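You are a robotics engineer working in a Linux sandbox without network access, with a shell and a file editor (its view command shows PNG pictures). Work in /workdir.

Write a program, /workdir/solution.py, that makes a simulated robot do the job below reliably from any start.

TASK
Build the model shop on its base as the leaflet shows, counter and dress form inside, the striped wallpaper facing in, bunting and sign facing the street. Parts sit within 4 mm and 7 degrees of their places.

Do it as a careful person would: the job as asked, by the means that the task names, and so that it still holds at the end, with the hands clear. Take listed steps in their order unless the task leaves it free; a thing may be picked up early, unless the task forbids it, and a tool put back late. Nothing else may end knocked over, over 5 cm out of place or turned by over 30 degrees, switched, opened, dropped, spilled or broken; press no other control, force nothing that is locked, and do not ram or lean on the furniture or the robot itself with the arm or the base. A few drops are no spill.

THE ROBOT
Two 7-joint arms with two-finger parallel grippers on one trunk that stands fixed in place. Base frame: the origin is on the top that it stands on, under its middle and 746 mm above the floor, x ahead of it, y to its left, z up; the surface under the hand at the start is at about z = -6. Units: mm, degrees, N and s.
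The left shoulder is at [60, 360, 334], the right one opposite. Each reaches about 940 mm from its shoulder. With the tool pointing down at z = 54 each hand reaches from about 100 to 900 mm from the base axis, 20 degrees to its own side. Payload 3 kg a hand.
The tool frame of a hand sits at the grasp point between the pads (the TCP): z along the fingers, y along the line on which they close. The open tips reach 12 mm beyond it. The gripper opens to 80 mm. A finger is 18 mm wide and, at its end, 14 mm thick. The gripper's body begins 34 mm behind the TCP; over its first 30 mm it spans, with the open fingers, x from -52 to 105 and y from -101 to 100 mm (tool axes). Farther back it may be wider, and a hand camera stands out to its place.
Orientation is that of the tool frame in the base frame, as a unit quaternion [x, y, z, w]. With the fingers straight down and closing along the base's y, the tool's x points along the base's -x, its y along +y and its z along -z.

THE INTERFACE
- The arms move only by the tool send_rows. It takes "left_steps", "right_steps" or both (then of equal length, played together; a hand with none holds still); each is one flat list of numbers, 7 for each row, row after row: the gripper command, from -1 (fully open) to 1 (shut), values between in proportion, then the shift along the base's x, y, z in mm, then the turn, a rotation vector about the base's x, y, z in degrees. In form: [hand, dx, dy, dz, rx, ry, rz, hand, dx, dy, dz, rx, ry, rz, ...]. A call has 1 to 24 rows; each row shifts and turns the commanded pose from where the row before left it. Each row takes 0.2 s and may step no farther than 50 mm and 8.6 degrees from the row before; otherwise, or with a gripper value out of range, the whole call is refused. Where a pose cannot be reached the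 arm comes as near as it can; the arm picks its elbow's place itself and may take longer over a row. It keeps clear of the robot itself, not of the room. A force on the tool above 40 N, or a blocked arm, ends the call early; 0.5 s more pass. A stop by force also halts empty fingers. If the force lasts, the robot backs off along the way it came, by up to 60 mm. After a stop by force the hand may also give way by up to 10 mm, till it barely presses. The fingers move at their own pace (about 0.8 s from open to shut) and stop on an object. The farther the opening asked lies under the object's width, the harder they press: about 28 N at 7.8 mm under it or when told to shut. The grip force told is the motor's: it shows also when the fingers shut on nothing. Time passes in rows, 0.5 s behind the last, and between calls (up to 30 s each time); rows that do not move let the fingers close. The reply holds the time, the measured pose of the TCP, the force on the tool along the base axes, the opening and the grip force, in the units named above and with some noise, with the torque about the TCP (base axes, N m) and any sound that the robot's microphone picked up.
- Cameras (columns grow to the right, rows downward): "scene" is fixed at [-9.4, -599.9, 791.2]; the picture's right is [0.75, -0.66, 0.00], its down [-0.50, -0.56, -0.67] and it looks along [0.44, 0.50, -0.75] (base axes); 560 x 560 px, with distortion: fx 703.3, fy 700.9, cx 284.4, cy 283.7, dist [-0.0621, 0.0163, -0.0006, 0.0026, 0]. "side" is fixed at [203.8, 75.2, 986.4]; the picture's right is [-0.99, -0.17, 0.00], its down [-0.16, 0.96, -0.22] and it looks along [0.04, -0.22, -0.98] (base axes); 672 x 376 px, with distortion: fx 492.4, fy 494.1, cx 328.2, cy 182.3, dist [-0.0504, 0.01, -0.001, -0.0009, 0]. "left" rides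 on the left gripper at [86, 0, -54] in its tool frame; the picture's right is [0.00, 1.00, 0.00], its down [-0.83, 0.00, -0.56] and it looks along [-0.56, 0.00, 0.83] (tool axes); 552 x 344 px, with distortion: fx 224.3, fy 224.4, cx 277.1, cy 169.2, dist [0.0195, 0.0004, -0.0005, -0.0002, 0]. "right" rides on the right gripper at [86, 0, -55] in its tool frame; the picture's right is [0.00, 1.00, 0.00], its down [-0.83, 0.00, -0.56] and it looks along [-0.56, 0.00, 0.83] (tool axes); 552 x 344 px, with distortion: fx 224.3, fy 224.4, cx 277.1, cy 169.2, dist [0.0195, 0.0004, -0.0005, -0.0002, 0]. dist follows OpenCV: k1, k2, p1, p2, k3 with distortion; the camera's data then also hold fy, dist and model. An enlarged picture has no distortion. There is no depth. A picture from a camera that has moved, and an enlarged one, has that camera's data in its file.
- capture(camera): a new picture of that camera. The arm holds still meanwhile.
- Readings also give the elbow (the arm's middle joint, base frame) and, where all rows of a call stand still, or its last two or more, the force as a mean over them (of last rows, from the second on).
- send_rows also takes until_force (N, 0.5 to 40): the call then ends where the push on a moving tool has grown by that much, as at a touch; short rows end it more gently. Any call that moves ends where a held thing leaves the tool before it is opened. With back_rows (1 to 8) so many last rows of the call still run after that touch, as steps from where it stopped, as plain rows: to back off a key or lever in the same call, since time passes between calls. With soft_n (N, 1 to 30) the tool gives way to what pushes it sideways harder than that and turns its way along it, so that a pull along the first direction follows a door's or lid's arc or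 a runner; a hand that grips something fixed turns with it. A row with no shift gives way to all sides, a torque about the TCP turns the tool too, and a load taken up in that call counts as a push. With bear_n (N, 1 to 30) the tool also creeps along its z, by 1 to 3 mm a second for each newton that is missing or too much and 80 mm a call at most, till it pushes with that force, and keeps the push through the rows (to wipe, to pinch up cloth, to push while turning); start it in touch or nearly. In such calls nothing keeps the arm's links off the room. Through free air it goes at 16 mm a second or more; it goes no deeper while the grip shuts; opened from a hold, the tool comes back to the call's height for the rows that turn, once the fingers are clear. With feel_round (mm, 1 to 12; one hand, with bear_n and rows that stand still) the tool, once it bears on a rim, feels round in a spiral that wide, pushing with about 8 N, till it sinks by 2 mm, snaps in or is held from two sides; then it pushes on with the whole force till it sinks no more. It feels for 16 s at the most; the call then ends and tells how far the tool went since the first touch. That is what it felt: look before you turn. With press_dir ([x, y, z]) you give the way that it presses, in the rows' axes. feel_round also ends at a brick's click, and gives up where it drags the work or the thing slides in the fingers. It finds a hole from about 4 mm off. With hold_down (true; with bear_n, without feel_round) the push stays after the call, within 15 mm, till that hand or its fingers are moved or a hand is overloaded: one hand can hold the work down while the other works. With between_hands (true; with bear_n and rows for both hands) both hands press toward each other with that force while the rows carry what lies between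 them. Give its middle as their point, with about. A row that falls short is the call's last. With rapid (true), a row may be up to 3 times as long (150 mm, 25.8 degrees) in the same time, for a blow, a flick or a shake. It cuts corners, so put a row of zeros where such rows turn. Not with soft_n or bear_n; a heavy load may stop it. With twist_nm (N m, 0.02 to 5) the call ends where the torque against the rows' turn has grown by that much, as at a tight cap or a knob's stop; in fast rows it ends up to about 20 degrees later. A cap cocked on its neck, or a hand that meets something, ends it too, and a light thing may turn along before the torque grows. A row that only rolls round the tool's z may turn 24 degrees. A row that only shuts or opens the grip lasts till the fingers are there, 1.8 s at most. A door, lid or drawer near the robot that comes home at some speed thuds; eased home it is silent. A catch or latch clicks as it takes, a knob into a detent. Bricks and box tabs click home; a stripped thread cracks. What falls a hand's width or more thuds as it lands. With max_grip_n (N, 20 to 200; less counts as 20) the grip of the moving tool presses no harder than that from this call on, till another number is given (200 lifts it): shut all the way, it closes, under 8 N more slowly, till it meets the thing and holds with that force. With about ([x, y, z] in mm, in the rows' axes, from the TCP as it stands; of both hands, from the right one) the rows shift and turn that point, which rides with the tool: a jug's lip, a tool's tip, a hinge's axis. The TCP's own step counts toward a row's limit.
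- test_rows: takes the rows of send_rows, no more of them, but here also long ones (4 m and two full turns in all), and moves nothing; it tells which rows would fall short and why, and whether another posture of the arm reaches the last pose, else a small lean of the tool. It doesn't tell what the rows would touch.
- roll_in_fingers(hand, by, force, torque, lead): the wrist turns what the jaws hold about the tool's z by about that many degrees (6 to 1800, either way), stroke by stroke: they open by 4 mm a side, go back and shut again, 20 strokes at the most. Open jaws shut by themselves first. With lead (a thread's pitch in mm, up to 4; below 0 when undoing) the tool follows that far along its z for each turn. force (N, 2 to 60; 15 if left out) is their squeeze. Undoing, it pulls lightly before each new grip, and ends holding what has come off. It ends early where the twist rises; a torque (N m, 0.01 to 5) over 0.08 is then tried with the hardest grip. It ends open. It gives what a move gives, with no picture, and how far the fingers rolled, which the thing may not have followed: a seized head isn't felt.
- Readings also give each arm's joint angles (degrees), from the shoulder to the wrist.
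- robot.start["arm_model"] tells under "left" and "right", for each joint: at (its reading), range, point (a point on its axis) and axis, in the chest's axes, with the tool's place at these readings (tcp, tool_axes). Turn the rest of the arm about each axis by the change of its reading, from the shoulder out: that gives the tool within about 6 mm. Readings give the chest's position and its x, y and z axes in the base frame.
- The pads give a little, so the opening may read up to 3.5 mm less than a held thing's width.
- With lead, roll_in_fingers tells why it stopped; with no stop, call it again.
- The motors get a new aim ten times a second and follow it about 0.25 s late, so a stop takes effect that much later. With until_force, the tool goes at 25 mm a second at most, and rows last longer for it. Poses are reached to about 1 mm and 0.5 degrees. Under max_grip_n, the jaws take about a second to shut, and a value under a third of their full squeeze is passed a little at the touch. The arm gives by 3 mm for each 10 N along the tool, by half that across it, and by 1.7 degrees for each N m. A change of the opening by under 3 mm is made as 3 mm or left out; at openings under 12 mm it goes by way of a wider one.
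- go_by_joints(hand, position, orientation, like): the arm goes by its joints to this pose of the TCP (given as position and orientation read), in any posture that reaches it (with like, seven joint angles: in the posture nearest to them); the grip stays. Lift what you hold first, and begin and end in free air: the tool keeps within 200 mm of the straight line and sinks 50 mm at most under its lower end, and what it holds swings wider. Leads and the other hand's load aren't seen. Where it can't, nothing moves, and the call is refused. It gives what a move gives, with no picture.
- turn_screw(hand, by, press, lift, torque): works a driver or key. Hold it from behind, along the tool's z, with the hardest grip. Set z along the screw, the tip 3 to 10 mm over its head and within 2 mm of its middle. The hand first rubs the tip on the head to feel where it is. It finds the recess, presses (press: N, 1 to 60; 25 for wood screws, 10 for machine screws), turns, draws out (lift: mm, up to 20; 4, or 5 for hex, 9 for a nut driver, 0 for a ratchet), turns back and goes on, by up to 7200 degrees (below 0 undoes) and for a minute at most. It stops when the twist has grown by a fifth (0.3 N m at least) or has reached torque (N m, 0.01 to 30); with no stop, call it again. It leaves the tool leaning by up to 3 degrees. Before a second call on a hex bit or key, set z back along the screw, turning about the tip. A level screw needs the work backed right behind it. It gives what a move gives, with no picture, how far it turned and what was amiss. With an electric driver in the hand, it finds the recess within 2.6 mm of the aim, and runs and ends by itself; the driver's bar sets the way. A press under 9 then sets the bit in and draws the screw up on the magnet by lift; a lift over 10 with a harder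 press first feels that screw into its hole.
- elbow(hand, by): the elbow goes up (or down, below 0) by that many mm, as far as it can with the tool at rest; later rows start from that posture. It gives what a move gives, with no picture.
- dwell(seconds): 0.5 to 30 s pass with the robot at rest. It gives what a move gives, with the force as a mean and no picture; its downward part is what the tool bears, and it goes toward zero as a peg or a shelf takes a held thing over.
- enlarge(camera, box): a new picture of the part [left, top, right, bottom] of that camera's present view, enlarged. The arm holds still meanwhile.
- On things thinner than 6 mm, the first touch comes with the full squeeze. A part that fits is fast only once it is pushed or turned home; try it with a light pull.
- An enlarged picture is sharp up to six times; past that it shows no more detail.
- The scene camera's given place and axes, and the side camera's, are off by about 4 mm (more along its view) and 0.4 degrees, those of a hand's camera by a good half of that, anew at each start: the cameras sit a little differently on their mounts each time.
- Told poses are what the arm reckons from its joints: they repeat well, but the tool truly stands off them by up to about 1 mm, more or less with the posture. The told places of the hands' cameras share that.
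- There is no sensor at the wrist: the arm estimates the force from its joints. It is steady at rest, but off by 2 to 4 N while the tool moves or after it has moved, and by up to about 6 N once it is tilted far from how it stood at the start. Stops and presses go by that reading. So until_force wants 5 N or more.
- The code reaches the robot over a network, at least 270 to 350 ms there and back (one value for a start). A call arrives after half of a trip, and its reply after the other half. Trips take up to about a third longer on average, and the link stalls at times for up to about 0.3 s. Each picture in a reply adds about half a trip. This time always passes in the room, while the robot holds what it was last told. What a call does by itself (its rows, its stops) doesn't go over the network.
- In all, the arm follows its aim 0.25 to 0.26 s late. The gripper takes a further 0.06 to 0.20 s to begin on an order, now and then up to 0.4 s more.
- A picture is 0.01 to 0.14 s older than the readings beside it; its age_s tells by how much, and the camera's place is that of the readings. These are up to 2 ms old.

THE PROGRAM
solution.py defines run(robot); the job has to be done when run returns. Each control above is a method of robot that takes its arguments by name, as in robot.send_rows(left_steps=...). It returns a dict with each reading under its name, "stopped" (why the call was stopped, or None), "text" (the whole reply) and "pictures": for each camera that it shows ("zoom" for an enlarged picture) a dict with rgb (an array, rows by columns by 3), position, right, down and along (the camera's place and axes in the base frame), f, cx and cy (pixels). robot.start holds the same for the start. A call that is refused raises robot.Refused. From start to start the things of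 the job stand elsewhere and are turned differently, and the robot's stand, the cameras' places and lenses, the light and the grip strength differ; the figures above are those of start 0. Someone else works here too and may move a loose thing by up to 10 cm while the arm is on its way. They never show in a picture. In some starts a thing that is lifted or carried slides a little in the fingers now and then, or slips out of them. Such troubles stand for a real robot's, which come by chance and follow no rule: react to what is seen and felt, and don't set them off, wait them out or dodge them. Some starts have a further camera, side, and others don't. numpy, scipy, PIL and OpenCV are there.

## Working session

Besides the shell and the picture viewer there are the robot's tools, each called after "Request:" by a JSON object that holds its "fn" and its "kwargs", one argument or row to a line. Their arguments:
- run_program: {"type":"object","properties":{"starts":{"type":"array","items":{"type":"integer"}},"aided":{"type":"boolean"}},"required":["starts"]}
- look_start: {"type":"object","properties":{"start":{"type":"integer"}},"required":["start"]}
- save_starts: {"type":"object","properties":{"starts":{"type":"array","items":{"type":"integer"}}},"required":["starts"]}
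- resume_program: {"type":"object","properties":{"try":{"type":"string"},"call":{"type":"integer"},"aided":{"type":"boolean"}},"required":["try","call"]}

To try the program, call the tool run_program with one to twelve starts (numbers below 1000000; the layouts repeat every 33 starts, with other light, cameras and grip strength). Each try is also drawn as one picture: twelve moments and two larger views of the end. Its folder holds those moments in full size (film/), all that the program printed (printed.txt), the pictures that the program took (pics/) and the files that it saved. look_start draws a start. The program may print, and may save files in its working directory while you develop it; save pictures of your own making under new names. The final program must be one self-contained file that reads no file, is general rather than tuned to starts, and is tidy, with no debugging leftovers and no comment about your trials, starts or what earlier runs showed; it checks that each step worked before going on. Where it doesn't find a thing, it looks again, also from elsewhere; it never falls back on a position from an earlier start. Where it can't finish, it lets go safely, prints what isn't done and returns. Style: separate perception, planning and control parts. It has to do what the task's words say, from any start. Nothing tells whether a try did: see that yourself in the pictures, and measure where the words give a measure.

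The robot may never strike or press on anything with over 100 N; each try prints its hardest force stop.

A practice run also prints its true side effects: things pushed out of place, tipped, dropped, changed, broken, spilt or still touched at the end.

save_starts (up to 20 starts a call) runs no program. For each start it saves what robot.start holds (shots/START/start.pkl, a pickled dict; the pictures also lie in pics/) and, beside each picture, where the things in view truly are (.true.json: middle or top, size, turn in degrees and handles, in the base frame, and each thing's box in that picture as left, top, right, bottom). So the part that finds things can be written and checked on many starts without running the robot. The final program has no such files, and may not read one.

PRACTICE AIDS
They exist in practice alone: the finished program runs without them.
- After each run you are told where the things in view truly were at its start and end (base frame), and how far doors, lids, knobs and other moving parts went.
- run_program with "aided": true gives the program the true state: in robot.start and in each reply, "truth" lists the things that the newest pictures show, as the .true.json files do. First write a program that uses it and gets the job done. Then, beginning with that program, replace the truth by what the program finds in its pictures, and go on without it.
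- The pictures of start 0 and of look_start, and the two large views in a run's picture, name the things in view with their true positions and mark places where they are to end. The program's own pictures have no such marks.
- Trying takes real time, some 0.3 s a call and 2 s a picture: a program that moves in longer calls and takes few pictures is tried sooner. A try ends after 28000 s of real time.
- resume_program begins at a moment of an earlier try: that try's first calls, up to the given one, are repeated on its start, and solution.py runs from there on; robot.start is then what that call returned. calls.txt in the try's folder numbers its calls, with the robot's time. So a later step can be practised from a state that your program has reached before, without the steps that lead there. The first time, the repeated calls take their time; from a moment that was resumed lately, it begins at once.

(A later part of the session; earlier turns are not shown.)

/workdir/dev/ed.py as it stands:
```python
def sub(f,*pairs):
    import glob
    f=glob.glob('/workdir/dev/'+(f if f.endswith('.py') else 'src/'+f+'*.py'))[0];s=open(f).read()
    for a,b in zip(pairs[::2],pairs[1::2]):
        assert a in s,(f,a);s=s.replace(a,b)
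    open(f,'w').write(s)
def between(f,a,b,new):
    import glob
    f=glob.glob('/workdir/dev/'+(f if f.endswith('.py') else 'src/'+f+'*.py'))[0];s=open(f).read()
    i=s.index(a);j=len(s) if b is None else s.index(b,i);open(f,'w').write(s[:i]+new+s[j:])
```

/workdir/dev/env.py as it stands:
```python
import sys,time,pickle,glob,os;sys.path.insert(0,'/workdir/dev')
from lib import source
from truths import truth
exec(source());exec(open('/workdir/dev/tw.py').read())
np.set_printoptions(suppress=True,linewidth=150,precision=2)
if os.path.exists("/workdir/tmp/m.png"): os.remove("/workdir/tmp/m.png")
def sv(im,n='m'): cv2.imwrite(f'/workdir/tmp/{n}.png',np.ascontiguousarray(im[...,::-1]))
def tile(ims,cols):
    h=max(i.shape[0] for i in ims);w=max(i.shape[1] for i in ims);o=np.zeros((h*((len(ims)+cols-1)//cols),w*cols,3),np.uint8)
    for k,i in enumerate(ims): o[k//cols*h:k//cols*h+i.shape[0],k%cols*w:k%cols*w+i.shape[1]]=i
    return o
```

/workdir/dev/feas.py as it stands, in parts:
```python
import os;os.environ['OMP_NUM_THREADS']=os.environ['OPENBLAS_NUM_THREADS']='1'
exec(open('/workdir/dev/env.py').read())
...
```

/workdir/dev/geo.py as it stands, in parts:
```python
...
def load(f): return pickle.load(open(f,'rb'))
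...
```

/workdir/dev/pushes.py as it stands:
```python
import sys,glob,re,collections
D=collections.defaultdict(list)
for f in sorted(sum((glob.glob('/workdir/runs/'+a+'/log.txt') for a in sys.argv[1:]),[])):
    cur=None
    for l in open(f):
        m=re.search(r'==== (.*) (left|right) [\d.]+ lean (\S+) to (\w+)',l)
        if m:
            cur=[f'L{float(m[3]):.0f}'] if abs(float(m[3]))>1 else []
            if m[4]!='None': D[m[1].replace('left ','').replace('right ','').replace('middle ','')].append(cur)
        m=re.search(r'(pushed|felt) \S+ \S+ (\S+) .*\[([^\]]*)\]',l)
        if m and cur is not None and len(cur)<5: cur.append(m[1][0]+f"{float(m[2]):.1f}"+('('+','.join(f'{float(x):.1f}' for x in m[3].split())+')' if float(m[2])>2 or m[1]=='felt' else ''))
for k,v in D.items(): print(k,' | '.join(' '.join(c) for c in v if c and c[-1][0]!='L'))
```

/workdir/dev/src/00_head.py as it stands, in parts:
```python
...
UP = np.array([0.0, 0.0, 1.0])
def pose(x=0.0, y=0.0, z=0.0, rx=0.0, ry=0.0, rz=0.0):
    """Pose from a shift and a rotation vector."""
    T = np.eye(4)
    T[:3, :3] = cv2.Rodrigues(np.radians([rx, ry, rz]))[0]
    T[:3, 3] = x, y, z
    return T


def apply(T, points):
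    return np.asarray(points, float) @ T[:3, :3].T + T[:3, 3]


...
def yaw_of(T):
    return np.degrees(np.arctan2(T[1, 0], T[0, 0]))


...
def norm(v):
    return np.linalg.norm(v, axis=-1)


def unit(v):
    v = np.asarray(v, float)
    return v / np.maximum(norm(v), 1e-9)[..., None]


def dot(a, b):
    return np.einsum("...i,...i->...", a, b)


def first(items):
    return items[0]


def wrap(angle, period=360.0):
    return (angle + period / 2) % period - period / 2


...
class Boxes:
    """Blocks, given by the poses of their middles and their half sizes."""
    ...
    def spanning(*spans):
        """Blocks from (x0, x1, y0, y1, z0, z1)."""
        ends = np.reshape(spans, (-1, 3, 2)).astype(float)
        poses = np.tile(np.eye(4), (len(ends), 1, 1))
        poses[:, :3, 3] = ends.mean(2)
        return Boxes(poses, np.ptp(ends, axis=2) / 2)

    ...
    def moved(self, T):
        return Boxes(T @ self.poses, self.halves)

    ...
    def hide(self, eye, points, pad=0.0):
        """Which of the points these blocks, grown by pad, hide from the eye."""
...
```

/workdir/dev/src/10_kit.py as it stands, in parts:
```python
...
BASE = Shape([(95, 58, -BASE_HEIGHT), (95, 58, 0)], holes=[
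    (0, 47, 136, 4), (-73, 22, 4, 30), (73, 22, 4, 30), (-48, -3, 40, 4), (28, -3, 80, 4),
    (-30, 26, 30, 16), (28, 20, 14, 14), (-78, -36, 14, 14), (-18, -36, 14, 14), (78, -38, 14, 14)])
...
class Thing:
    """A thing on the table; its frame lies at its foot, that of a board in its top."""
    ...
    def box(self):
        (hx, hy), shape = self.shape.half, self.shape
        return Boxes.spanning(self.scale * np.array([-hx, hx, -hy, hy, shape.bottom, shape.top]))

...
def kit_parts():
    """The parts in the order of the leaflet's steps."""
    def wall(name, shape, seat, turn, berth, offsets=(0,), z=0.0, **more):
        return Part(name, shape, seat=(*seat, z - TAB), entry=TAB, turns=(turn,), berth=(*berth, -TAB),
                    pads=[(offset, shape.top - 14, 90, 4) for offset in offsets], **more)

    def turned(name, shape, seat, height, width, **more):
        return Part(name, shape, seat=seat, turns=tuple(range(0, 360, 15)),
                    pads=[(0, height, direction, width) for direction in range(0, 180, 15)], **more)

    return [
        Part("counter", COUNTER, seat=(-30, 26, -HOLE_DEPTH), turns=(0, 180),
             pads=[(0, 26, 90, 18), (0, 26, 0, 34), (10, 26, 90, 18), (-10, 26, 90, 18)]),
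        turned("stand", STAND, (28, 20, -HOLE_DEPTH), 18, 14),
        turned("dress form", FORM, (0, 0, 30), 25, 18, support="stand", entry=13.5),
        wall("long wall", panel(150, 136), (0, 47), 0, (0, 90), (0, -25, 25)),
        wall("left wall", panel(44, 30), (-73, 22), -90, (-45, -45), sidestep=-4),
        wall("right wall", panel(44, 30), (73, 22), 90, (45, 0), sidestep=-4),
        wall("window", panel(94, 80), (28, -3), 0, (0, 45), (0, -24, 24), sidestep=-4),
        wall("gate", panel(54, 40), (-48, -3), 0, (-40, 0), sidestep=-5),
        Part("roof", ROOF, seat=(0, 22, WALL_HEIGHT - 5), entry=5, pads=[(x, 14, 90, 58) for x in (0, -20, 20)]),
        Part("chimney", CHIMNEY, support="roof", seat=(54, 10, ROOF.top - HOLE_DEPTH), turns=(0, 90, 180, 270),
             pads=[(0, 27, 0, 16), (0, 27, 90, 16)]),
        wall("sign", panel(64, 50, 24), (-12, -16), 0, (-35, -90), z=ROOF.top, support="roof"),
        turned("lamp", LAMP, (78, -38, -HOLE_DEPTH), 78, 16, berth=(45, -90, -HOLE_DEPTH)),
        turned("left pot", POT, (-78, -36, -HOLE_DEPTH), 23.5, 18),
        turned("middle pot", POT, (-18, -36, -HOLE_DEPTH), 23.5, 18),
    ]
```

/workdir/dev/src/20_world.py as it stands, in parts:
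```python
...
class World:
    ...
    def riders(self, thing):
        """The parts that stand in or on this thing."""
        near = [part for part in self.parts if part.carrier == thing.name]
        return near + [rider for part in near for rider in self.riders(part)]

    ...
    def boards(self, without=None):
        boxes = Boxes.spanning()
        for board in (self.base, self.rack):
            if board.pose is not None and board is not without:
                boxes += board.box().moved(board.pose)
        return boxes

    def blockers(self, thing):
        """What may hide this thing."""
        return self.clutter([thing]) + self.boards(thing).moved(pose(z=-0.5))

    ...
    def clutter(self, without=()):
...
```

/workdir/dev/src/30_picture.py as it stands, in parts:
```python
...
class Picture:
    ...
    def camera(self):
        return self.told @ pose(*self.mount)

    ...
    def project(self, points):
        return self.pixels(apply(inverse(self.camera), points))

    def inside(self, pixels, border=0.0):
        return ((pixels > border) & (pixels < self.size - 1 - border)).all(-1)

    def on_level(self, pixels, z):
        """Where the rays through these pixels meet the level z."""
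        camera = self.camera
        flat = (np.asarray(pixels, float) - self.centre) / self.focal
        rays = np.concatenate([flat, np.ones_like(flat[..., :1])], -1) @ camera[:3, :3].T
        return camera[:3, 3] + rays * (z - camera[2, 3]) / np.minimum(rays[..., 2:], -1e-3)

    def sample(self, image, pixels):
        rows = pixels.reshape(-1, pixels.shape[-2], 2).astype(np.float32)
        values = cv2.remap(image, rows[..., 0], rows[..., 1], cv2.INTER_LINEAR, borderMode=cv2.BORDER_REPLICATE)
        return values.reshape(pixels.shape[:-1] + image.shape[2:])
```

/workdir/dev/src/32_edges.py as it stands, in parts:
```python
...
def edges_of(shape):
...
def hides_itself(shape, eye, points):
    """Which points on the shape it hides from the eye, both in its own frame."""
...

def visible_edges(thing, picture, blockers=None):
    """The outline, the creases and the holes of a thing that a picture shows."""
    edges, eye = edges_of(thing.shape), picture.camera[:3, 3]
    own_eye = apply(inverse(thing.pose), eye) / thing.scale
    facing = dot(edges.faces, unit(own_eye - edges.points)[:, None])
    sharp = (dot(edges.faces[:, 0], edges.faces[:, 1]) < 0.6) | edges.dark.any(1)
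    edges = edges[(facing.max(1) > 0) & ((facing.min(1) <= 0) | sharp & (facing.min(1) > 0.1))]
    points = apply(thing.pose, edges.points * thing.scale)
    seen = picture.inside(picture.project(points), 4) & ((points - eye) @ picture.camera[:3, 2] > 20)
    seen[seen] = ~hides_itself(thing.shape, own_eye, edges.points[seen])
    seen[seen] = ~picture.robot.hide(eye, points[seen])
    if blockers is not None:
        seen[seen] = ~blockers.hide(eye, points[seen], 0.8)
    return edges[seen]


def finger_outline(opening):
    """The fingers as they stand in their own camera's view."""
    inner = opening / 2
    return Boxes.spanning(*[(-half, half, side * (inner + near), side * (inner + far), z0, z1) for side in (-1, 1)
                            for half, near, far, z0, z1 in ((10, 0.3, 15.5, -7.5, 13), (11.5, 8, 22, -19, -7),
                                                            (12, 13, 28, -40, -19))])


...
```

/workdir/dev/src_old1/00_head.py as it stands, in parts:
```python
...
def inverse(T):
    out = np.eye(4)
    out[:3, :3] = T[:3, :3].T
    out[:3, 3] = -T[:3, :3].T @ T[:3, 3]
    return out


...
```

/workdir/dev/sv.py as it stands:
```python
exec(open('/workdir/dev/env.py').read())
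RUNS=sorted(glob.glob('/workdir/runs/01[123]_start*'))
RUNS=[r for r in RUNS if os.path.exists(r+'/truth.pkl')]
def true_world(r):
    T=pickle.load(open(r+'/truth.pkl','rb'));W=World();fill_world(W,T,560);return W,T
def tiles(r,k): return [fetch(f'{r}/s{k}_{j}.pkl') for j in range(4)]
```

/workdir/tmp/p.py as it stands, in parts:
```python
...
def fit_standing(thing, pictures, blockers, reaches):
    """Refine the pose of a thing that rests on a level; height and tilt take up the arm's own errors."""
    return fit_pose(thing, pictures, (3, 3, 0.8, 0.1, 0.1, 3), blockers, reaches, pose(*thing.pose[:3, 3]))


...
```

```bash
cd /workdir && python3 - <<'E'
import sys;sys.path.insert(0,'dev')
from ed import *
between('32','def visible_edges','def finger_outline','''def edges_facing(shape, eye):
    """The outline, the creases and the holes of a shape as an eye in its frame sees them."""
    edges = edges_of(shape)
    facing = dot(edges.faces, unit(eye - edges.points)[:, None])
    sharp = (dot(edges.faces[:, 0], edges.faces[:, 1]) < 0.6) | edges.dark.any(1)
    edges = edges[(facing.max(1) > 0) & ((facing.min(1) <= 0) | sharp & (facing.min(1) > 0.1))]
    return edges[~hides_itself(shape, eye, edges.points)]


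def visible_edges(thing, picture, blockers=None):
    """The edges of a thing that a picture shows."""
    eye = picture.camera[:3, 3]
    edges = edges_facing(thing.shape, apply(inverse(thing.pose), eye) / thing.scale)
    points = apply(thing.pose, edges.points * thing.scale)
    seen = picture.inside(picture.project(points), 4) & ((points - eye) @ picture.camera[:3, 2] > 20)
    seen[seen] = ~picture.robot.hide(eye, points[seen])
    if blockers is not None:
        seen[seen] = ~blockers.hide(eye, points[seen], 0.8)
    return edges[seen]


''')
E
cat > dev/src/34_find.py <<'E'

# =============================================================================
# Perception: finding things
# =============================================================================

OUTLINE_POINTS = 48
SPHERE = np.array([(np.sqrt(1 - z * z) * np.cos(2.4 * k), np.sqrt(1 - z * z) * np.sin(2.4 * k), z)
                   for k, z in enumerate(np.linspace(-1, 1, 300))], np.float32)


def stitched(tiles):
    """One picture from enlarged parts of the same view."""
    focal = tiles[0].focal
    low = np.min([-tile.centre * focal / tile.focal for tile in tiles], 0)
    high = np.max([(tile.size - tile.centre) * focal / tile.focal for tile in tiles], 0)
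    whole = copy.copy(tiles[0])
    whole.centre, whole.size = -low, (high - low).astype(int)
    rays = (np.stack(np.meshgrid(*map(np.arange, whole.size)), -1) - whole.centre) / focal
    total = weight = 1e-6
    for tile in tiles:
        pixels = rays * tile.focal + tile.centre
        share = np.clip(np.minimum(pixels + 1, tile.size - pixels), 0, 30).prod(-1)[..., None]
        total, weight = total + share * tile.sample(tile.rgb, pixels), weight + share
    whole.rgb = np.round(total / weight).astype(np.uint8)
    return whole


@cache
def outline(shape, direction):
    """Short pieces of the edges that are seen from one of the SPHERE's directions: (start or end, piece, xyz)."""
    edges = edges_facing(shape, 500 * SPHERE[direction])
    spread = np.cumsum(norm(np.cross(edges.along, SPHERE[direction])))
    edges = edges[np.searchsorted(spread, (np.arange(OUTLINE_POINTS) + 0.5) * spread[-1] / OUTLINE_POINTS)]
    return np.array([edges.points, edges.points + edges.along], np.float32)


class Evidence:
    """The edges in a picture, apart from those that known blocks hide or explain.

    Each pixel holds the cosine and sine of twice its edge's direction, by the edge's clearness, so that
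    clutter without a common direction sums to nothing.
    """

    def __init__(self, picture, level, known):
        self.picture, self.camera, self.blurred = picture, picture.camera, {}
        shade = np.log(cv2.GaussianBlur(picture.light, (0, 0), 1.0) + 0.02)
        down, right = np.gradient(shade, axis=(0, 1))
        edges = ((down - 1j * right) ** 2).mean(-1)
        size = np.abs(edges)
        edges *= size / cv2.dilate(size + 1e-9, np.ones((5, 5))) / (size + EDGE_FLOOR ** 2)
        coarse = np.stack(np.meshgrid(*(np.linspace(2, end - 3, end // 6) for end in picture.size)), -1)
        hidden = (picture.robot + known).hide(self.camera[:3, 3], picture.on_level(coarse, level), 2)
        self.open = cv2.resize(np.float32(~hidden), tuple(picture.size))
        self.edges = np.dstack([edges.real, edges.imag]).astype(np.float32) * self.open[..., None]

    def field(self, blur):
        if blur not in self.blurred:
            edges = cv2.GaussianBlur(self.edges, (0, 0), blur) * np.hypot(1.2, blur)
            self.blurred[blur] = np.dstack([edges / np.maximum(norm(edges), 1)[..., None], self.open])
        return self.blurred[blur]

    def votes(self, thing, poses, blur):
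        """For each pose, how much of the thing's outline lies on edges, and how much of it is in view."""
        seen = np.float32(inverse(self.camera) @ poses)
        turns, origins = seen[:, :3, :3], seen[:, None, :3, 3]
        middle = (thing.shape.top + thing.shape.bottom) / 2 * UP
        directions, index = np.unique(((-(origins @ turns)[:, 0] - middle) @ SPHERE.T).argmax(1), return_inverse=True)
        pieces = np.array([outline(thing.shape, k) for k in directions]).reshape(len(directions), -1, 3)
        points = np.float32(pieces * thing.scale)[index] @ turns.transpose(0, 2, 1) + origins
        starts, ends = np.split((points[..., 0] + 1j * points[..., 1]) / np.maximum(points[..., 2], 1), 2, axis=1)
        pixels = np.complex64(starts * self.picture.focal + complex(*self.picture.centre))
        along = (ends - starts) ** 2
        found = cv2.remap(self.field(blur), pixels.real, pixels.imag, cv2.INTER_NEAREST)
        agree = (found[..., 0] * along.real + found[..., 1] * along.imag) / (np.abs(along) + 1e-12)
        return agree.mean(1), found[..., 2].mean(1)


EDGE_FLOOR = 0.03


def likeness(things, poses, evidence, blur):
    """How well the pictures bear out each pose of the first thing, with the others riding on it."""
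    votes = np.zeros((2, len(poses)))
    for view, thing in itertools.product(evidence, things):
        own = poses if thing is things[0] else poses @ inverse(things[0].pose) @ thing.pose
        near = np.flatnonzero(view.picture.inside(view.picture.project(own[:, :3, 3]), -50))
        for chunk in np.array_split(near, len(near) // 4000 + 1) if len(near) else ():
            votes[:, chunk] += view.votes(thing, own[chunk], blur)
    return votes[0] / (votes[1] + 0.3 * len(things))


def climb(things, poses, evidence, blur, free=False):
    """The likeliest poses near the given ones, and their likeness; the best first."""
    thing, random = things[0], np.random.default_rng(0)
    middle, size = thing.box().poses[0], norm(thing.box().halves[0])
    scores = likeness(things, poses, evidence, blur)
    for count, blur in zip((1500, 500, 250, 120, 120), np.geomspace(blur, 1, 3).repeat(2)):
        poses = poses[np.argsort(-scores)[:count]]
        nudges = random.normal(0, 0.7 * blur, (10, len(poses), 6)) * (1 if free else np.array([1, 1, 0, 0, 0, 1]))
        nudges[0] = 0
        trials = np.repeat([poses @ middle], len(nudges), 0)
        turns = Rotation.from_rotvec(nudges[..., 3:].reshape(-1, 3) / size).as_matrix()
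        trials[..., :3, :3] = turns.reshape(len(nudges), -1, 3, 3) @ trials[..., :3, :3]
        trials[..., :3, 3] += nudges[..., :3]
        trials = trials @ inverse(middle)
        scores = likeness(things, trials.reshape(-1, 4, 4), evidence, blur).reshape(len(nudges), -1)
        poses, scores = trials[scores.argmax(0), np.arange(len(poses))], scores.max(0)
    order, distinct = np.argsort(-scores), []
    corners = poses @ middle @ np.c_[thing.box().halves * np.eye(3) * (not thing.shape.round, not thing.shape.round, 1), np.ones(3)].T
    for k in order:
        if all(np.abs(corners[k] - corners[other]).max() > 10 for other in distinct):
            distinct.append(k)
    return list(zip(scores[distinct], poses[distinct]))


def spread(stances, area, step, turns):
    """Poses all over an area (x0, x1, y0, y1), turned about the upright."""
    turned = np.array([pose(rz=turn) @ stance for turn in turns for stance in stances])
    shifts = np.zeros((*np.mgrid[area[0]:area[1]:step, area[2]:area[3]:step].shape[1:], 1, 4, 4))
    shifts[..., 0, 0, 3], shifts[..., 0, 1, 3] = np.mgrid[area[0]:area[1]:step, area[2]:area[3]:step]
    return (shifts + turned).reshape(-1, 4, 4)

E
cat >> dev/sv.py <<'E'
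CAL=pickle.load(open('/workdir/tmp/cal.pkl','rb'))
def stations(r,cal=True):
    out=[]
    for k,h in enumerate(('left','left','right','right')):
        p=stitched(tiles(r,k));p.mount=CAL[r][0][h]*cal;out.append(p)
    return out
E
cat > tmp/a.py <<'E'
exec(open('/workdir/dev/sv.py').read())
r=RUNS[3];W,T=true_world(r);t=time.time();P=stations(r);print(time.time()-t)
E=[Evidence(p,W.table,Boxes.spanning()) for p in P];print(time.time()-t)
f=E[1].field(1.0);h=(np.degrees(np.arctan2(f[...,1],f[...,0]))%360/2).astype(np.uint8)
im=cv2.cvtColor(np.dstack([h,np.full_like(h,255),(255*norm(f[...,:2]).clip(0,1)).astype(np.uint8)]),cv2.COLOR_HSV2RGB);im[f[...,2]<.5]=60
sv(np.vstack([im,P[1].rgb])[::-1,::-1])
E
python3 tmp/a.py
```

```text
0.5365066528320312
0.7654709815979004
```

View /workdir/tmp/m.png

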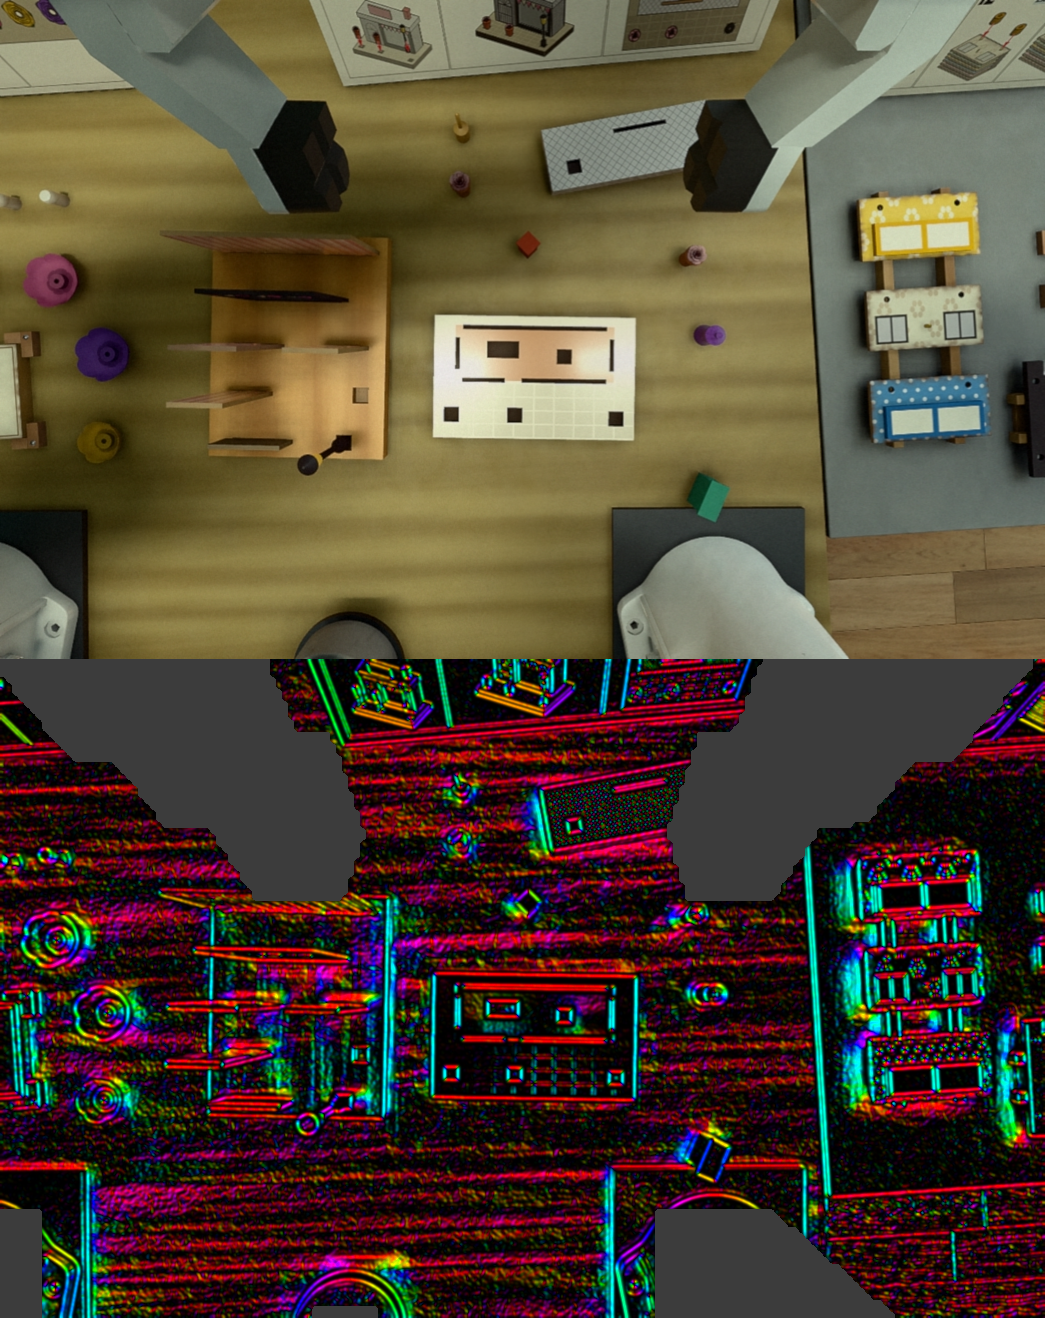

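```bash
cd /workdir && python3 - <<'E'
import sys;sys.path.insert(0,'dev')
from ed import *
sub('34','''        size = np.abs(edges)
        edges *= size / cv2.dilate(size + 1e-9, np.ones((5, 5))) / (size + EDGE_FLOOR ** 2)
''','''        slope = np.sqrt(np.abs(edges)) + 1e-6
        ridge = np.maximum(slope - cv2.GaussianBlur(slope, (0, 0), 3.0), 0) ** 2
        edges *= ridge / (cv2.dilate(ridge, np.ones((3, 3))) + EDGE_FLOOR ** 2) / slope ** 2
''','EDGE_FLOOR = 0.03','EDGE_FLOOR = 0.02')
E
cat > tmp/a.py <<'E'
import os;os.environ['OMP_NUM_THREADS']=os.environ['OPENBLAS_NUM_THREADS']='1'
exec(open('/workdir/dev/sv.py').read())
cv2.setNumThreads(1)
for r in RUNS[int(sys.argv[1])::2]:
    W,T=true_world(r);P=stations(r,False);line=r[-2:]
    E=[Evidence(p,W.table,Boxes.spanning()) for p in P]
    def run(n,things,poses,blur):
        t0=time.time();t=things[0];res=climb(things,poses,E,blur)
        trs=[x.pose for x in W.things.values() if x.shape is t.shape]
        good=lambda q:any(norm((q-tr)[:2,3])<8 and (t.shape.round or abs(wrap(yaw_of(q)-yaw_of(tr),360/len(getattr(t,'turns',[0]))))<8) for tr in trs)
        far=lambda q:all(norm((q-tr)[:2,3])>12 for tr in trs) or (len(t.shape.holes) and not good(q))
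        a=sorted([max([s for s,q in res if good(q) and norm((q-tr)[:2,3])<8],default=0) for tr in trs])[0];b=max([s for s,q in res if far(q)],default=0)
        return f' {n[:5]} {a:.2f}/{b:.2f}{"!" if a<b else ""} {time.time()-t0:.0f}s'
    b=Thing('base',BASE,None,1.0)
    line+=run('base',[b],spread([pose(z=8)],(100,460,-500,50),12,range(0,360,10)),6)
    P=stations(r);E=[Evidence(p,W.table,W.base.box().moved(W.base.pose)) for p in P]
    line+=run('rack',[W.rack]+W.riders(W.rack)[:2],spread([pose(z=W.rack.pose[2,3])],(150,520,-250,220),12,range(0,360,10)),6)
    E=[Evidence(p,W.table,W.boards()+W.clutter([q for q in W.parts if not q.berth])[3:]) for p in P]
    line+=run('roof',[W.things['roof']],spread([pose(z=W.table)],(150,600,-560,100),10,range(0,360,10)),5)
    for n,turns in (('counter',range(0,180,22)),('chimney',range(0,90,30)),('stand',[0]),('dress form',[0]),('left pot',[0])):
        line+=run(n,[W.things[n]],spread([pose(z=W.table)],(20,620,-660,320),5 if len(turns)>1 else 3,turns),2)
    print(line,flush=True)
E
(python3 tmp/a.py 0 > tmp/o0 2>&1 & python3 tmp/a.py 1 > tmp/o1 2>&1; wait); cat tmp/o0 tmp/o1
```

```text
t1 base 0.17/0.13 1s rack 0.31/0.18 2s roof 0.47/0.35 1s count 0.59/0.30 2s chimn 0.39/0.41! 1s stand 0.21/0.19 1s dress 0.37/0.21 1s left  0.35/0.27 1s
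34 base 0.18/0.15 1s rack 0.30/0.19 2s roof 0.49/0.37 1s count 0.61/0.31 2s chimn 0.36/0.41! 1s stand 0.21/0.21 1s dress 0.36/0.26 1s left  0.37/0.29 1s
37 base 0.18/0.18! 1s rack 0.29/0.19 2s roof 0.46/0.32 1s count 0.52/0.30 2s chimn 0.52/0.35 1s stand 0.23/0.18 1s dress 0.41/0.20 1s left  0.35/0.34 1s
40 base 0.24/0.15 1s rack 0.30/0.21 2s roof 0.48/0.34 1s count 0.52/0.25 2s chimn 0.41/0.37 1s stand 0.19/0.16 1s dress 0.40/0.20 1s left  0.24/0.32! 1s
43 base 0.20/0.14 1s rack 0.25/0.20 2s roof 0.42/0.41 1s count 0.58/0.29 2s chimn 0.36/0.38! 1s stand 0.17/0.18! 1s dress 0.36/0.22 1s left  0.26/0.32! 1s
52 base 0.25/0.13 1s rack 0.28/0.18 2s roof 0.43/0.36 2s count 0.48/0.32 2s chimn 0.46/0.35 1s stand 0.21/0.21! 1s dress 0.36/0.25 1s left  0.25/0.35! 1s
59 base 0.25/0.14 1s rack 0.29/0.20 2s roof 0.47/0.32 1s count 0.54/0.24 2s chimn 0.45/0.34 1s stand 0.22/0.21 1s dress 0.45/0.18 1s left  0.25/0.38! 1s
63 base 0.24/0.12 1s rack 0.25/0.17 2s roof 0.43/0.34 1s count 0.52/0.34 2s chimn 0.40/0.40 1s stand 0.23/0.20 1s dress 0.41/0.21 1s left  0.23/0.33! 1s
t5 base 0.18/0.12 1s rack 0.25/0.14 2s roof 0.47/0.30 2s count 0.47/0.23 2s chimn 0.42/0.27 1s stand 0.20/0.18 1s dress 0.36/0.18 1s left  0.22/0.36! 1s
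36 base 0.33/0.17 1s rack 0.29/0.24 2s roof 0.46/0.34 1s count 0.54/0.31 2s chimn 0.46/0.35 1s stand 0.20/0.21! 1s dress 0.47/0.24 1s left  0.25/0.41! 1s
39 base 0.33/0.17 1s rack 0.31/0.20 2s roof 0.43/0.31 1s count 0.55/0.25 2s chimn 0.46/0.37 1s stand 0.22/0.17 1s dress 0.39/0.19 1s left  0.24/0.30! 1s
42 base 0.19/0.15 1s rack 0.28/0.18 2s roof 0.36/0.32 1s count 0.56/0.29 2s chimn 0.41/0.36 1s stand 0.17/0.19! 1s dress 0.41/0.21 1s left  0.29/0.32! 1s
49 base 0.17/0.13 1s rack 0.27/0.20 2s roof 0.36/0.25 2s count 0.46/0.29 2s chimn 0.40/0.31 1s stand 0.15/0.24! 1s dress 0.31/0.26 1s left  0.21/0.34! 1s
55 base 0.20/0.13 1s rack 0.24/0.24! 2s roof 0.42/0.34 2s count 0.53/0.25 2s chimn 0.45/0.40 1s stand 0.24/0.19 1s dress 0.40/0.21 1s left  0.30/0.34! 1s
61 base 0.31/0.17 1s rack 0.32/0.18 2s roof 0.54/0.37 2s count 0.51/0.31 2s chimn 0.41/0.37 1s stand 0.25/0.22 1s dress 0.42/0.28 1s left  0.33/0.35! 1s
64 base 0.19/0.16 1s rack 0.28/0.20 2s roof 0.51/0.36 2s count 0.53/0.29 2s chimn 0.43/0.37 1s stand 0.21/0.23! 1s dress 0.40/0.22 1s left  0.31/0.31! 1s
```

```bash
cd /workdir && cat > tmp/a.py <<'E'
import os;os.environ['OMP_NUM_THREADS']=os.environ['OPENBLAS_NUM_THREADS']='1'
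exec(open('/workdir/dev/sv.py').read())
cv2.setNumThreads(1)
def col(t,P):
    pts=apply(t.pose,np.outer(np.linspace(.15,.85,6)*t.shape.top*t.scale,UP));c=[]
    for p in P:
        u=p.project(pts);ok=p.inside(u)&~p.robot.hide(p.camera[:3,3],pts);c+=list(p.sample(p.rgb,u)[ok])
    if not c: return np.zeros(3,int)
    h=cv2.cvtColor(np.float32([[np.mean(c,0)]])/255,cv2.COLOR_RGB2HSV)[0,0];return np.array([wrap(h[0]),h[1]*100,h[2]*100]).astype(int)
rows=[]
for r in RUNS[int(sys.argv[1])::2]:
    W,T=true_world(r);P=stations(r);known=W.boards()+W.clutter([q for q in W.parts if not q.berth])[3:]
    for n,turns in (('roof',range(0,360,10)),('counter',range(0,180,22)),('dress form',[0]),('chimney',range(0,90,30)),('left pot',[0]),('stand',[0])):
        E=[Evidence(p,W.table,known) for p in P];t=W.things[n];trs=[x.pose for x in W.things.values() if x.shape is t.shape]
        res=climb([t],spread([pose(z=W.table)],(20,620,-660,320),10 if n=='roof' else 5 if len(turns)>1 else 3,turns),E,5 if n=='roof' else 2)
        for s,q in res[:8]:
            u=copy.copy(t);u.pose=q;f=fit_standing(u,P,known,(2,1.2,.7))
            ok=any(norm((q-tr)[:2,3])<8 and (t.shape.round or abs(wrap(yaw_of(q)-yaw_of(tr),360/len(t.turns)))<12) for tr in trs)
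            if ok or n=='roof' or all(norm((q-tr)[:2,3])>15 for tr in trs): rows.append((r[-2:],n,ok,s,f.share,sum(map(len,f.met)),col(u,P),q[:2,3].round()))
        for tr in trs: known=known+t.box().moved(tr)
pickle.dump(rows,open(f'tmp/rows{sys.argv[1]}.pkl','wb'))
E
(python3 tmp/a.py 0 > tmp/o0 2>&1 & python3 tmp/a.py 1 > tmp/o1 2>&1; wait); cat tmp/o0 tmp/o1; cat > tmp/b.py <<'E'
import pickle,numpy as np
np.set_printoptions(suppress=True,precision=2,linewidth=200)
R=pickle.load(open('tmp/rows0.pkl','rb'))+pickle.load(open('tmp/rows1.pkl','rb'))
for n in dict.fromkeys(r[1] for r in R):
    A=np.array([[r[3],r[4],r[5],*r[6]] for r in R if r[1]==n and r[2]]);print(n,len(A),A.min(0),np.median(A,0),A.max(0))
    for r in sorted([r for r in R if r[1]==n and not r[2]],key=lambda r:-r[3]-r[4])[:5]: print('    ',r[0],np.array(r[3:6]),r[6],r[7])
E
python3 tmp/b.py
```

```text
roof 16 [   0.35    0.64  327.   -111.      0.     63.  ] [  0.45   0.8  515.5   17.     4.5   81.  ] [  0.56   0.9  569.   156.     9.    94.  ]
     39 [ 0.3  1.  91. ] [48 11 70] [ 292. -314.]
     39 [  0.31   0.98 123.  ] [49 15 75] [ 293. -343.]
     59 [ 0.26  1.   41.  ] [42 19 81] [ 148. -147.]
     59 [ 0.23  1.   39.  ] [42 19 80] [ 149. -148.]
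     36 [ 0.3   0.79 85.  ] [59 16 83] [ 259. -169.]
counter 23 [   0.37    0.65  206.   -179.     48.     38.  ] [  0.53   0.77 277.   165.    61.    49.  ] [  0.62   0.87 352.   178.    77.    57.  ]
     59 [ 0.26  0.59 62.  ] [41 21 36] [ 594. -559.]
     34 [  0.27   0.57 108.  ] [28 76 40] [ 315. -211.]
     52 [  0.3    0.48 169.  ] [33 66 47] [ 357. -207.]
     34 [  0.3    0.47 106.  ] [29 79 39] [ 330. -168.]
     40 [ 0.23  0.52 81.  ] [33 18 31] [ 598. -534.]
dress form 16 [  0.31   0.57 292.   -83.    45.    26.  ] [  0.4    0.79 512.5  -69.    58.    36.  ] [  0.47   0.87 554.   -52.    67.    44.  ]
     61 [ 0.21  0.71 17.  ] [18 53 43] [ 493. -132.]
     63 [  0.27   0.52 171.  ] [-176   63   41] [207. -22.]
     39 [  0.2    0.59 116.  ] [166  78  47] [ 216. -216.]
     43 [  0.2    0.56 385.  ] [17 69 31] [ 232. -565.]
     64 [ 0.19  0.55 85.  ] [154   1  54] [ 616. -651.]
chimney 17 [  0.35   0.6  144.    -1.    64.    36.  ] [  0.41   0.76 208.    13.    85.    50.  ] [  0.51   0.9  284.    18.    95.    64.  ]
     64 [ 0.33  0.74 31.  ] [175  56  44] [132. -50.]
     43 [ 0.3   0.66 70.  ] [169  52  55] [ 295. -466.]
     43 [ 0.3   0.62 68.  ] [169  52  55] [ 295. -465.]
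     42 [ 0.27  0.62 26.  ] [36 20 83] [ 616. -580.]
     43 [ 0.3   0.57 77.  ] [169  52  55] [ 311. -470.]
left pot 30 [  0.23   0.56 205.    -5.    40.    24.  ] [  0.31   0.79 343.5    9.    56.    33.5 ] [  0.39   0.87 450.    19.    73.    41.  ]
     42 [0.24 1.   3.  ] [169  68  41] [  93. -481.]
     39 [0.22 1.   4.  ] [166  76  51] [ 200. -213.]
     59 [ 0.3   0.66 56.  ] [13 84 65] [319. -89.]
     64 [ 0.27  0.67 24.  ] [176  55  47] [130. -48.]
     49 [ 0.29  0.61 46.  ] [166  61  49] [ 165. -495.]
stand 15 [  0.17   0.59 121.    25.    62.    40.  ] [  0.21   0.66 315.    35.    67.    51.  ] [  0.25   0.75 429.    43.    76.    60.  ]
     59 [ 0.21  0.71 39.  ] [41 20 84] [490. 319.]
     52 [ 0.19  0.72 15.  ] [-16  18  31] [619. 243.]
     37 [ 0.14  0.78 21.  ] [34 51 65] [286.  16.]
     52 [ 0.2   0.62 44.  ] [0 0 0] [  25. -308.]
     61 [ 0.18  0.58 24.  ] [22 62 40] [ 492. -136.]
```

```bash
cd /workdir && python3 dev/pushes.py '024*' | cut -c1-250; cat dev/show.py; grep -n "gate\|pushed\|felt\|inspected\|watcher" runs/024_start9/log.txt | sed -n '/==== gate/,+26p' | cut -c1-200 | head -30; python3 dev/show.py 024_start9 82 84 85 87
```

```text
counter p0.7 | L12 p1.0 | L22 p-0.8 | L-22 p7.5(0.1,0.2) p-0.4 | L12 p0.5 | L12 p-0.6 | L-12 p-0.1 | p5.5(-0.2,0.1) p-1.6 | L30 p0.4 | p8.8(0.5,-0.0) p8.6(0.2,-0.1) p8.1(0.3,-0.3) p0.1
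stand p-0.3 | L12 p0.3 | p7.5(-0.1,0.4) p7.3(-0.3,0.4) | p-1.4 | L12 p-2.1 | L22 p-0.0 | L-22 p-0.8 | L12 p-0.1 | p7.9(0.3,0.5) p7.8(0.3,0.5) p-0.7 | L12 p-2.2 | p7.0(0.4,-0.0) p-1.2 | L12 p8.6(0.0,-0.1) p-0.4
dress form p0.2 | L22 p-0.7 | p-1.4 | p-2.2 | p-0.5 | p0.4 | p-1.1 | L12 p0.1 | L40 p-1.1 | L12 p-1.2 | L12 p0.1
long wall p0.4 | p6.9(1.4,-0.1) p3.9(0.4,-0.1) p8.0(1.3,0.2) p3.9(0.9,-0.2) p4.0(1.4,-0.2) | L7 p-0.0 | p-0.0 | p-0.7 | p-0.2 | p7.5(-0.2,0.1) p4.1(-0.2,-0.1) p-0.0 | p6.5(-0.7,0.2) p-1.1 | p7.2(-0.2,0.4) p0.3 | L-12 p-0.4 | L-12 p-0.2 | p0.8
wall p8.8(-0.6,0.1) p0.7 | p0.6 | L12 p7.5(0.2,0.1) p7.4(-0.0,-0.6) p-0.2 | L-12 p7.2(0.1,-0.4) p7.0(0.1,-0.2) p7.2(-0.0,-0.1) p6.7(0.1,0.1) | p-0.6 | L-11 p6.0(0.6,-0.4) p-1.0 | p-0.4 | L-12 p7.7(0.6,0.5) p7.2(-0.3,0.3) p7.8(-0.1,0.7) p0.2 | p7.2(-0
window p0.2 | L-12 p-0.6 | p7.7(-0.2,0.6) p7.4(0.5,0.9) p-0.2 | p9.3(-0.7,0.6) p9.1(-0.3,0.2) p-0.4 | p-0.6 | p-1.0 | p0.3 | p-0.3 | p7.5(-0.2,0.5) p-0.1 | p0.8
gate p1.8 | L-12 p0.9 | p-0.9 | p7.6(-0.0,-0.3) p0.9 | p8.7(-0.4,-0.2) p1.0 | L-12 p0.8 | L-12 p8.2(0.1,-0.3) p0.3 | p9.1(-0.5,-0.1) p8.7(-1.6,0.1) p11.6(-0.5,0.0) p8.4(-0.5,-0.3) | p-4.1 | p-2.8
roof L30 p0.4 | p-0.1 | L12 p-1.5 | p0.5 | p-0.8 | p0.4 | L-22 p-0.1 | p-0.9
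chimney L-12 p9.2(-0.5,-0.6) p8.7(-0.3,-0.1) p9.5(-0.6,0.1) p9.4(-1.1,0.2) | L-8 p9.1(0.1,0.2) p8.7(-0.1,0.2) p8.8(-0.1,0.4) p8.4(-0.3,0.4) | p8.4(0.6,-0.7) p0.2 | p0.0 | p8.0(0.1,0.2) p0.3 | p0.6 | p9.1(-0.2,-0.3) p8.7(-0.1,0.1) p7.9(0.7,0.4) p0.1 |
sign p0.5 | p0.3 | p-0.0 | p-1.1 | p0.2 | p0.0 | p0.3
lamp p1.5 | p2.1(-0.1,0.0) | p-0.1 | p10.3(-0.1,0.3) p10.0(-0.7,0.7) p-0.3 | p0.7 | p1.5 | L12 p-0.2 | p0.7
pot L30 p0.3 | L30 p8.9(-0.3,-0.1) p8.8(0.4,-0.4) p3.3(0.2,0.1) p3.2(0.0,0.1) | L30 p7.4(0.4,0.6) p7.4(0.2,0.4) | L22 p-4.3 | L22 p-4.3 | L26 p-4.2 | L30 p-0.4 | L30 p-1.4 | L30 p8.3(0.4,0.0) p8.2(0.3,0.2) p0.4 | L30 p7.3(-0.0,-0.2) p7.1(-0.1,-0.1) p
exec(open('/workdir/dev/env.py').read())
S=shots(glob.glob('/workdir/runs/'+sys.argv[1]+'*')[0]);ims=[]
for a in sys.argv[2:]:
    ks=list(map(int,a.split('+')));p=S[ks[0]][1]
    im=draw([S[ks[0]][0]],p,S[ks[0]][2]).copy()
    for k in ks[1:]:
        o=draw([S[k][0]],p,S[k][2]);m=(o!=draw([],p)).any(-1);im[m]=o[m]
    cv2.putText(im,a+' '+S[ks[0]][0].name,(4,14),0,.5,(255,0,255),1,cv2.LINE_AA);ims.append(im)
sv(tile(ims,3 if len(ims)>4 or len(ims)==3 else 2))
143:   552 ==== gate right 4.557 lean 0.0 to base
150:   582   fit 080_gate 0.89/50 [-0.    0.64 -0.    0.09  0.   -0.18] true-est [-0.4  0.1 -0.3] tilt 0
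152:   592   fit 082_gate 0.85/50 [-0.    0.05 -0.    0.05  0.   -0.02] true-est [ 0.1 -0.1 -0.3] tilt 0
154:   599 watcher off [ 1.4  -0.43  0.17  0.01 -0.01  0.27] 0.913
155:   599   fit 084_gate 0.61/99 [ 1.27 -0.   -0.03 -0.    0.06  0.  ] true-est [-1.1 -0.6 -0.2] tilt 0
156:   599 inspected 0.612 [ 1.12  0.45 -0.03] [-0.02  0.05  0.  ]
158:   608 pushed 0 8.0 9.11 [ 0.9  0.8 -0.2] True [-0.45 -0.06]
160:   611 pushed 0 14.0 8.714 [ 0.7  0.9 -1.2] True [-1.65  0.06]
161:   612   fit 085_gate 0.85/24 [ 0.   -0.07  0.    0.02  0.    0.04] true-est [-3.3 -0.5 -0.3] tilt 2 !!! tool [3.2 0.7 0.3]
163:   618 watcher off [ 0.99  0.01 -0.06  0.03  0.    0.26] 0.945
164:   618   fit 087_gate 0.47/98 [0.06 0.04 0.02 0.   0.42 0.  ] true-est [-2.1 -0.7 -0.5] tilt 2
165:   618 inspected 0.469 [-0.42 -0.13  0.02] [-0.16  0.39  0.  ]
167:   628 pushed 1 8.0 11.632 [ 1.2  0.5 -1.1] True [-0.5   0.02]
169:   630 pushed 1 14.0 8.437 [3.2 1.5 0.2] True [-0.49 -0.26]
170:   632   fit 088_gate 0.88/24 [ 0.   -0.01  0.    0.01  0.    0.01] true-est [-2.5 -0.7 -0.4] tilt 2
172:   638 watcher off [ 1.08 -0.47  0.09  0.04  0.02  0.2 ] 0.937
174:   638   fit 090_gate 0.58/48 [-0.46  0.02  2.67  0.01 -0.1  -0.  ] true-est [-1.9 -0.7 15. ] tilt 2 !!! tool [-11.4  -1.8  -9.8]
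175:   638 inspected 0.579 [ -0.3   -0.09 -15.33] [ 0.04 -0.09 -0.  ]
176:   644 TROUBLE the gate has slid in the fingers
177:   648 ==== gate right 4.623 lean 0.291 to base
178:   650   fit 091_gate 0.51/51 [-0.   -0.08 -0.   -0.01  0.    0.15] true-est [-2.8 -0.8 14.8] tilt 2 !!! tool [  2.8   0.2 -14.8]
180:   660   fit 093_gate 0.61/51 [ 0.    0.02 -0.    0.    0.   -0.08] true-est [-2.2 -0.9 15.3] tilt 2 !!! tool [  2.3  -0.1 -15.4]
182:   666 watcher off [ 1.36 -0.62  0.77 -0.07 -0.04  0.25] 1.0
184:   666   fit 095_gate 0.67/77 [-0.9   0.09 -2.67  0.17 -0.32  0.  ] true-est [-1.4 -0.8 24.1] tilt 2 !!! tool [-12.3  -1.6 -20.7]
185:   666 inspected 0.674 [-0.5   0.18 -8.66] [ 0.28 -0.23  0.  ]
186:   672 TROUBLE the gate has slid in the fingers
187:   675 ==== gate right 4.189 lean -0.03 to base
200:   721 ==== gate right 4.192 lean 0.309 to base
201:   730   fit 102_gate 0.53/53 [-0.    0.06 -0.   -0.13  0.    0.02] true-est [-1.1 -0.4 23.9] tilt 2 !!! tool [  1.1  -0.1 -23.9]
203:   741   fit 104_gate 0.54/43 [ 0.   -0.03 -0.    0.06 -0.    0.01] true-est [-0.8 -0.2 23.3] tilt 2 !!! tool [  0.7  -0.  -23.3]
```

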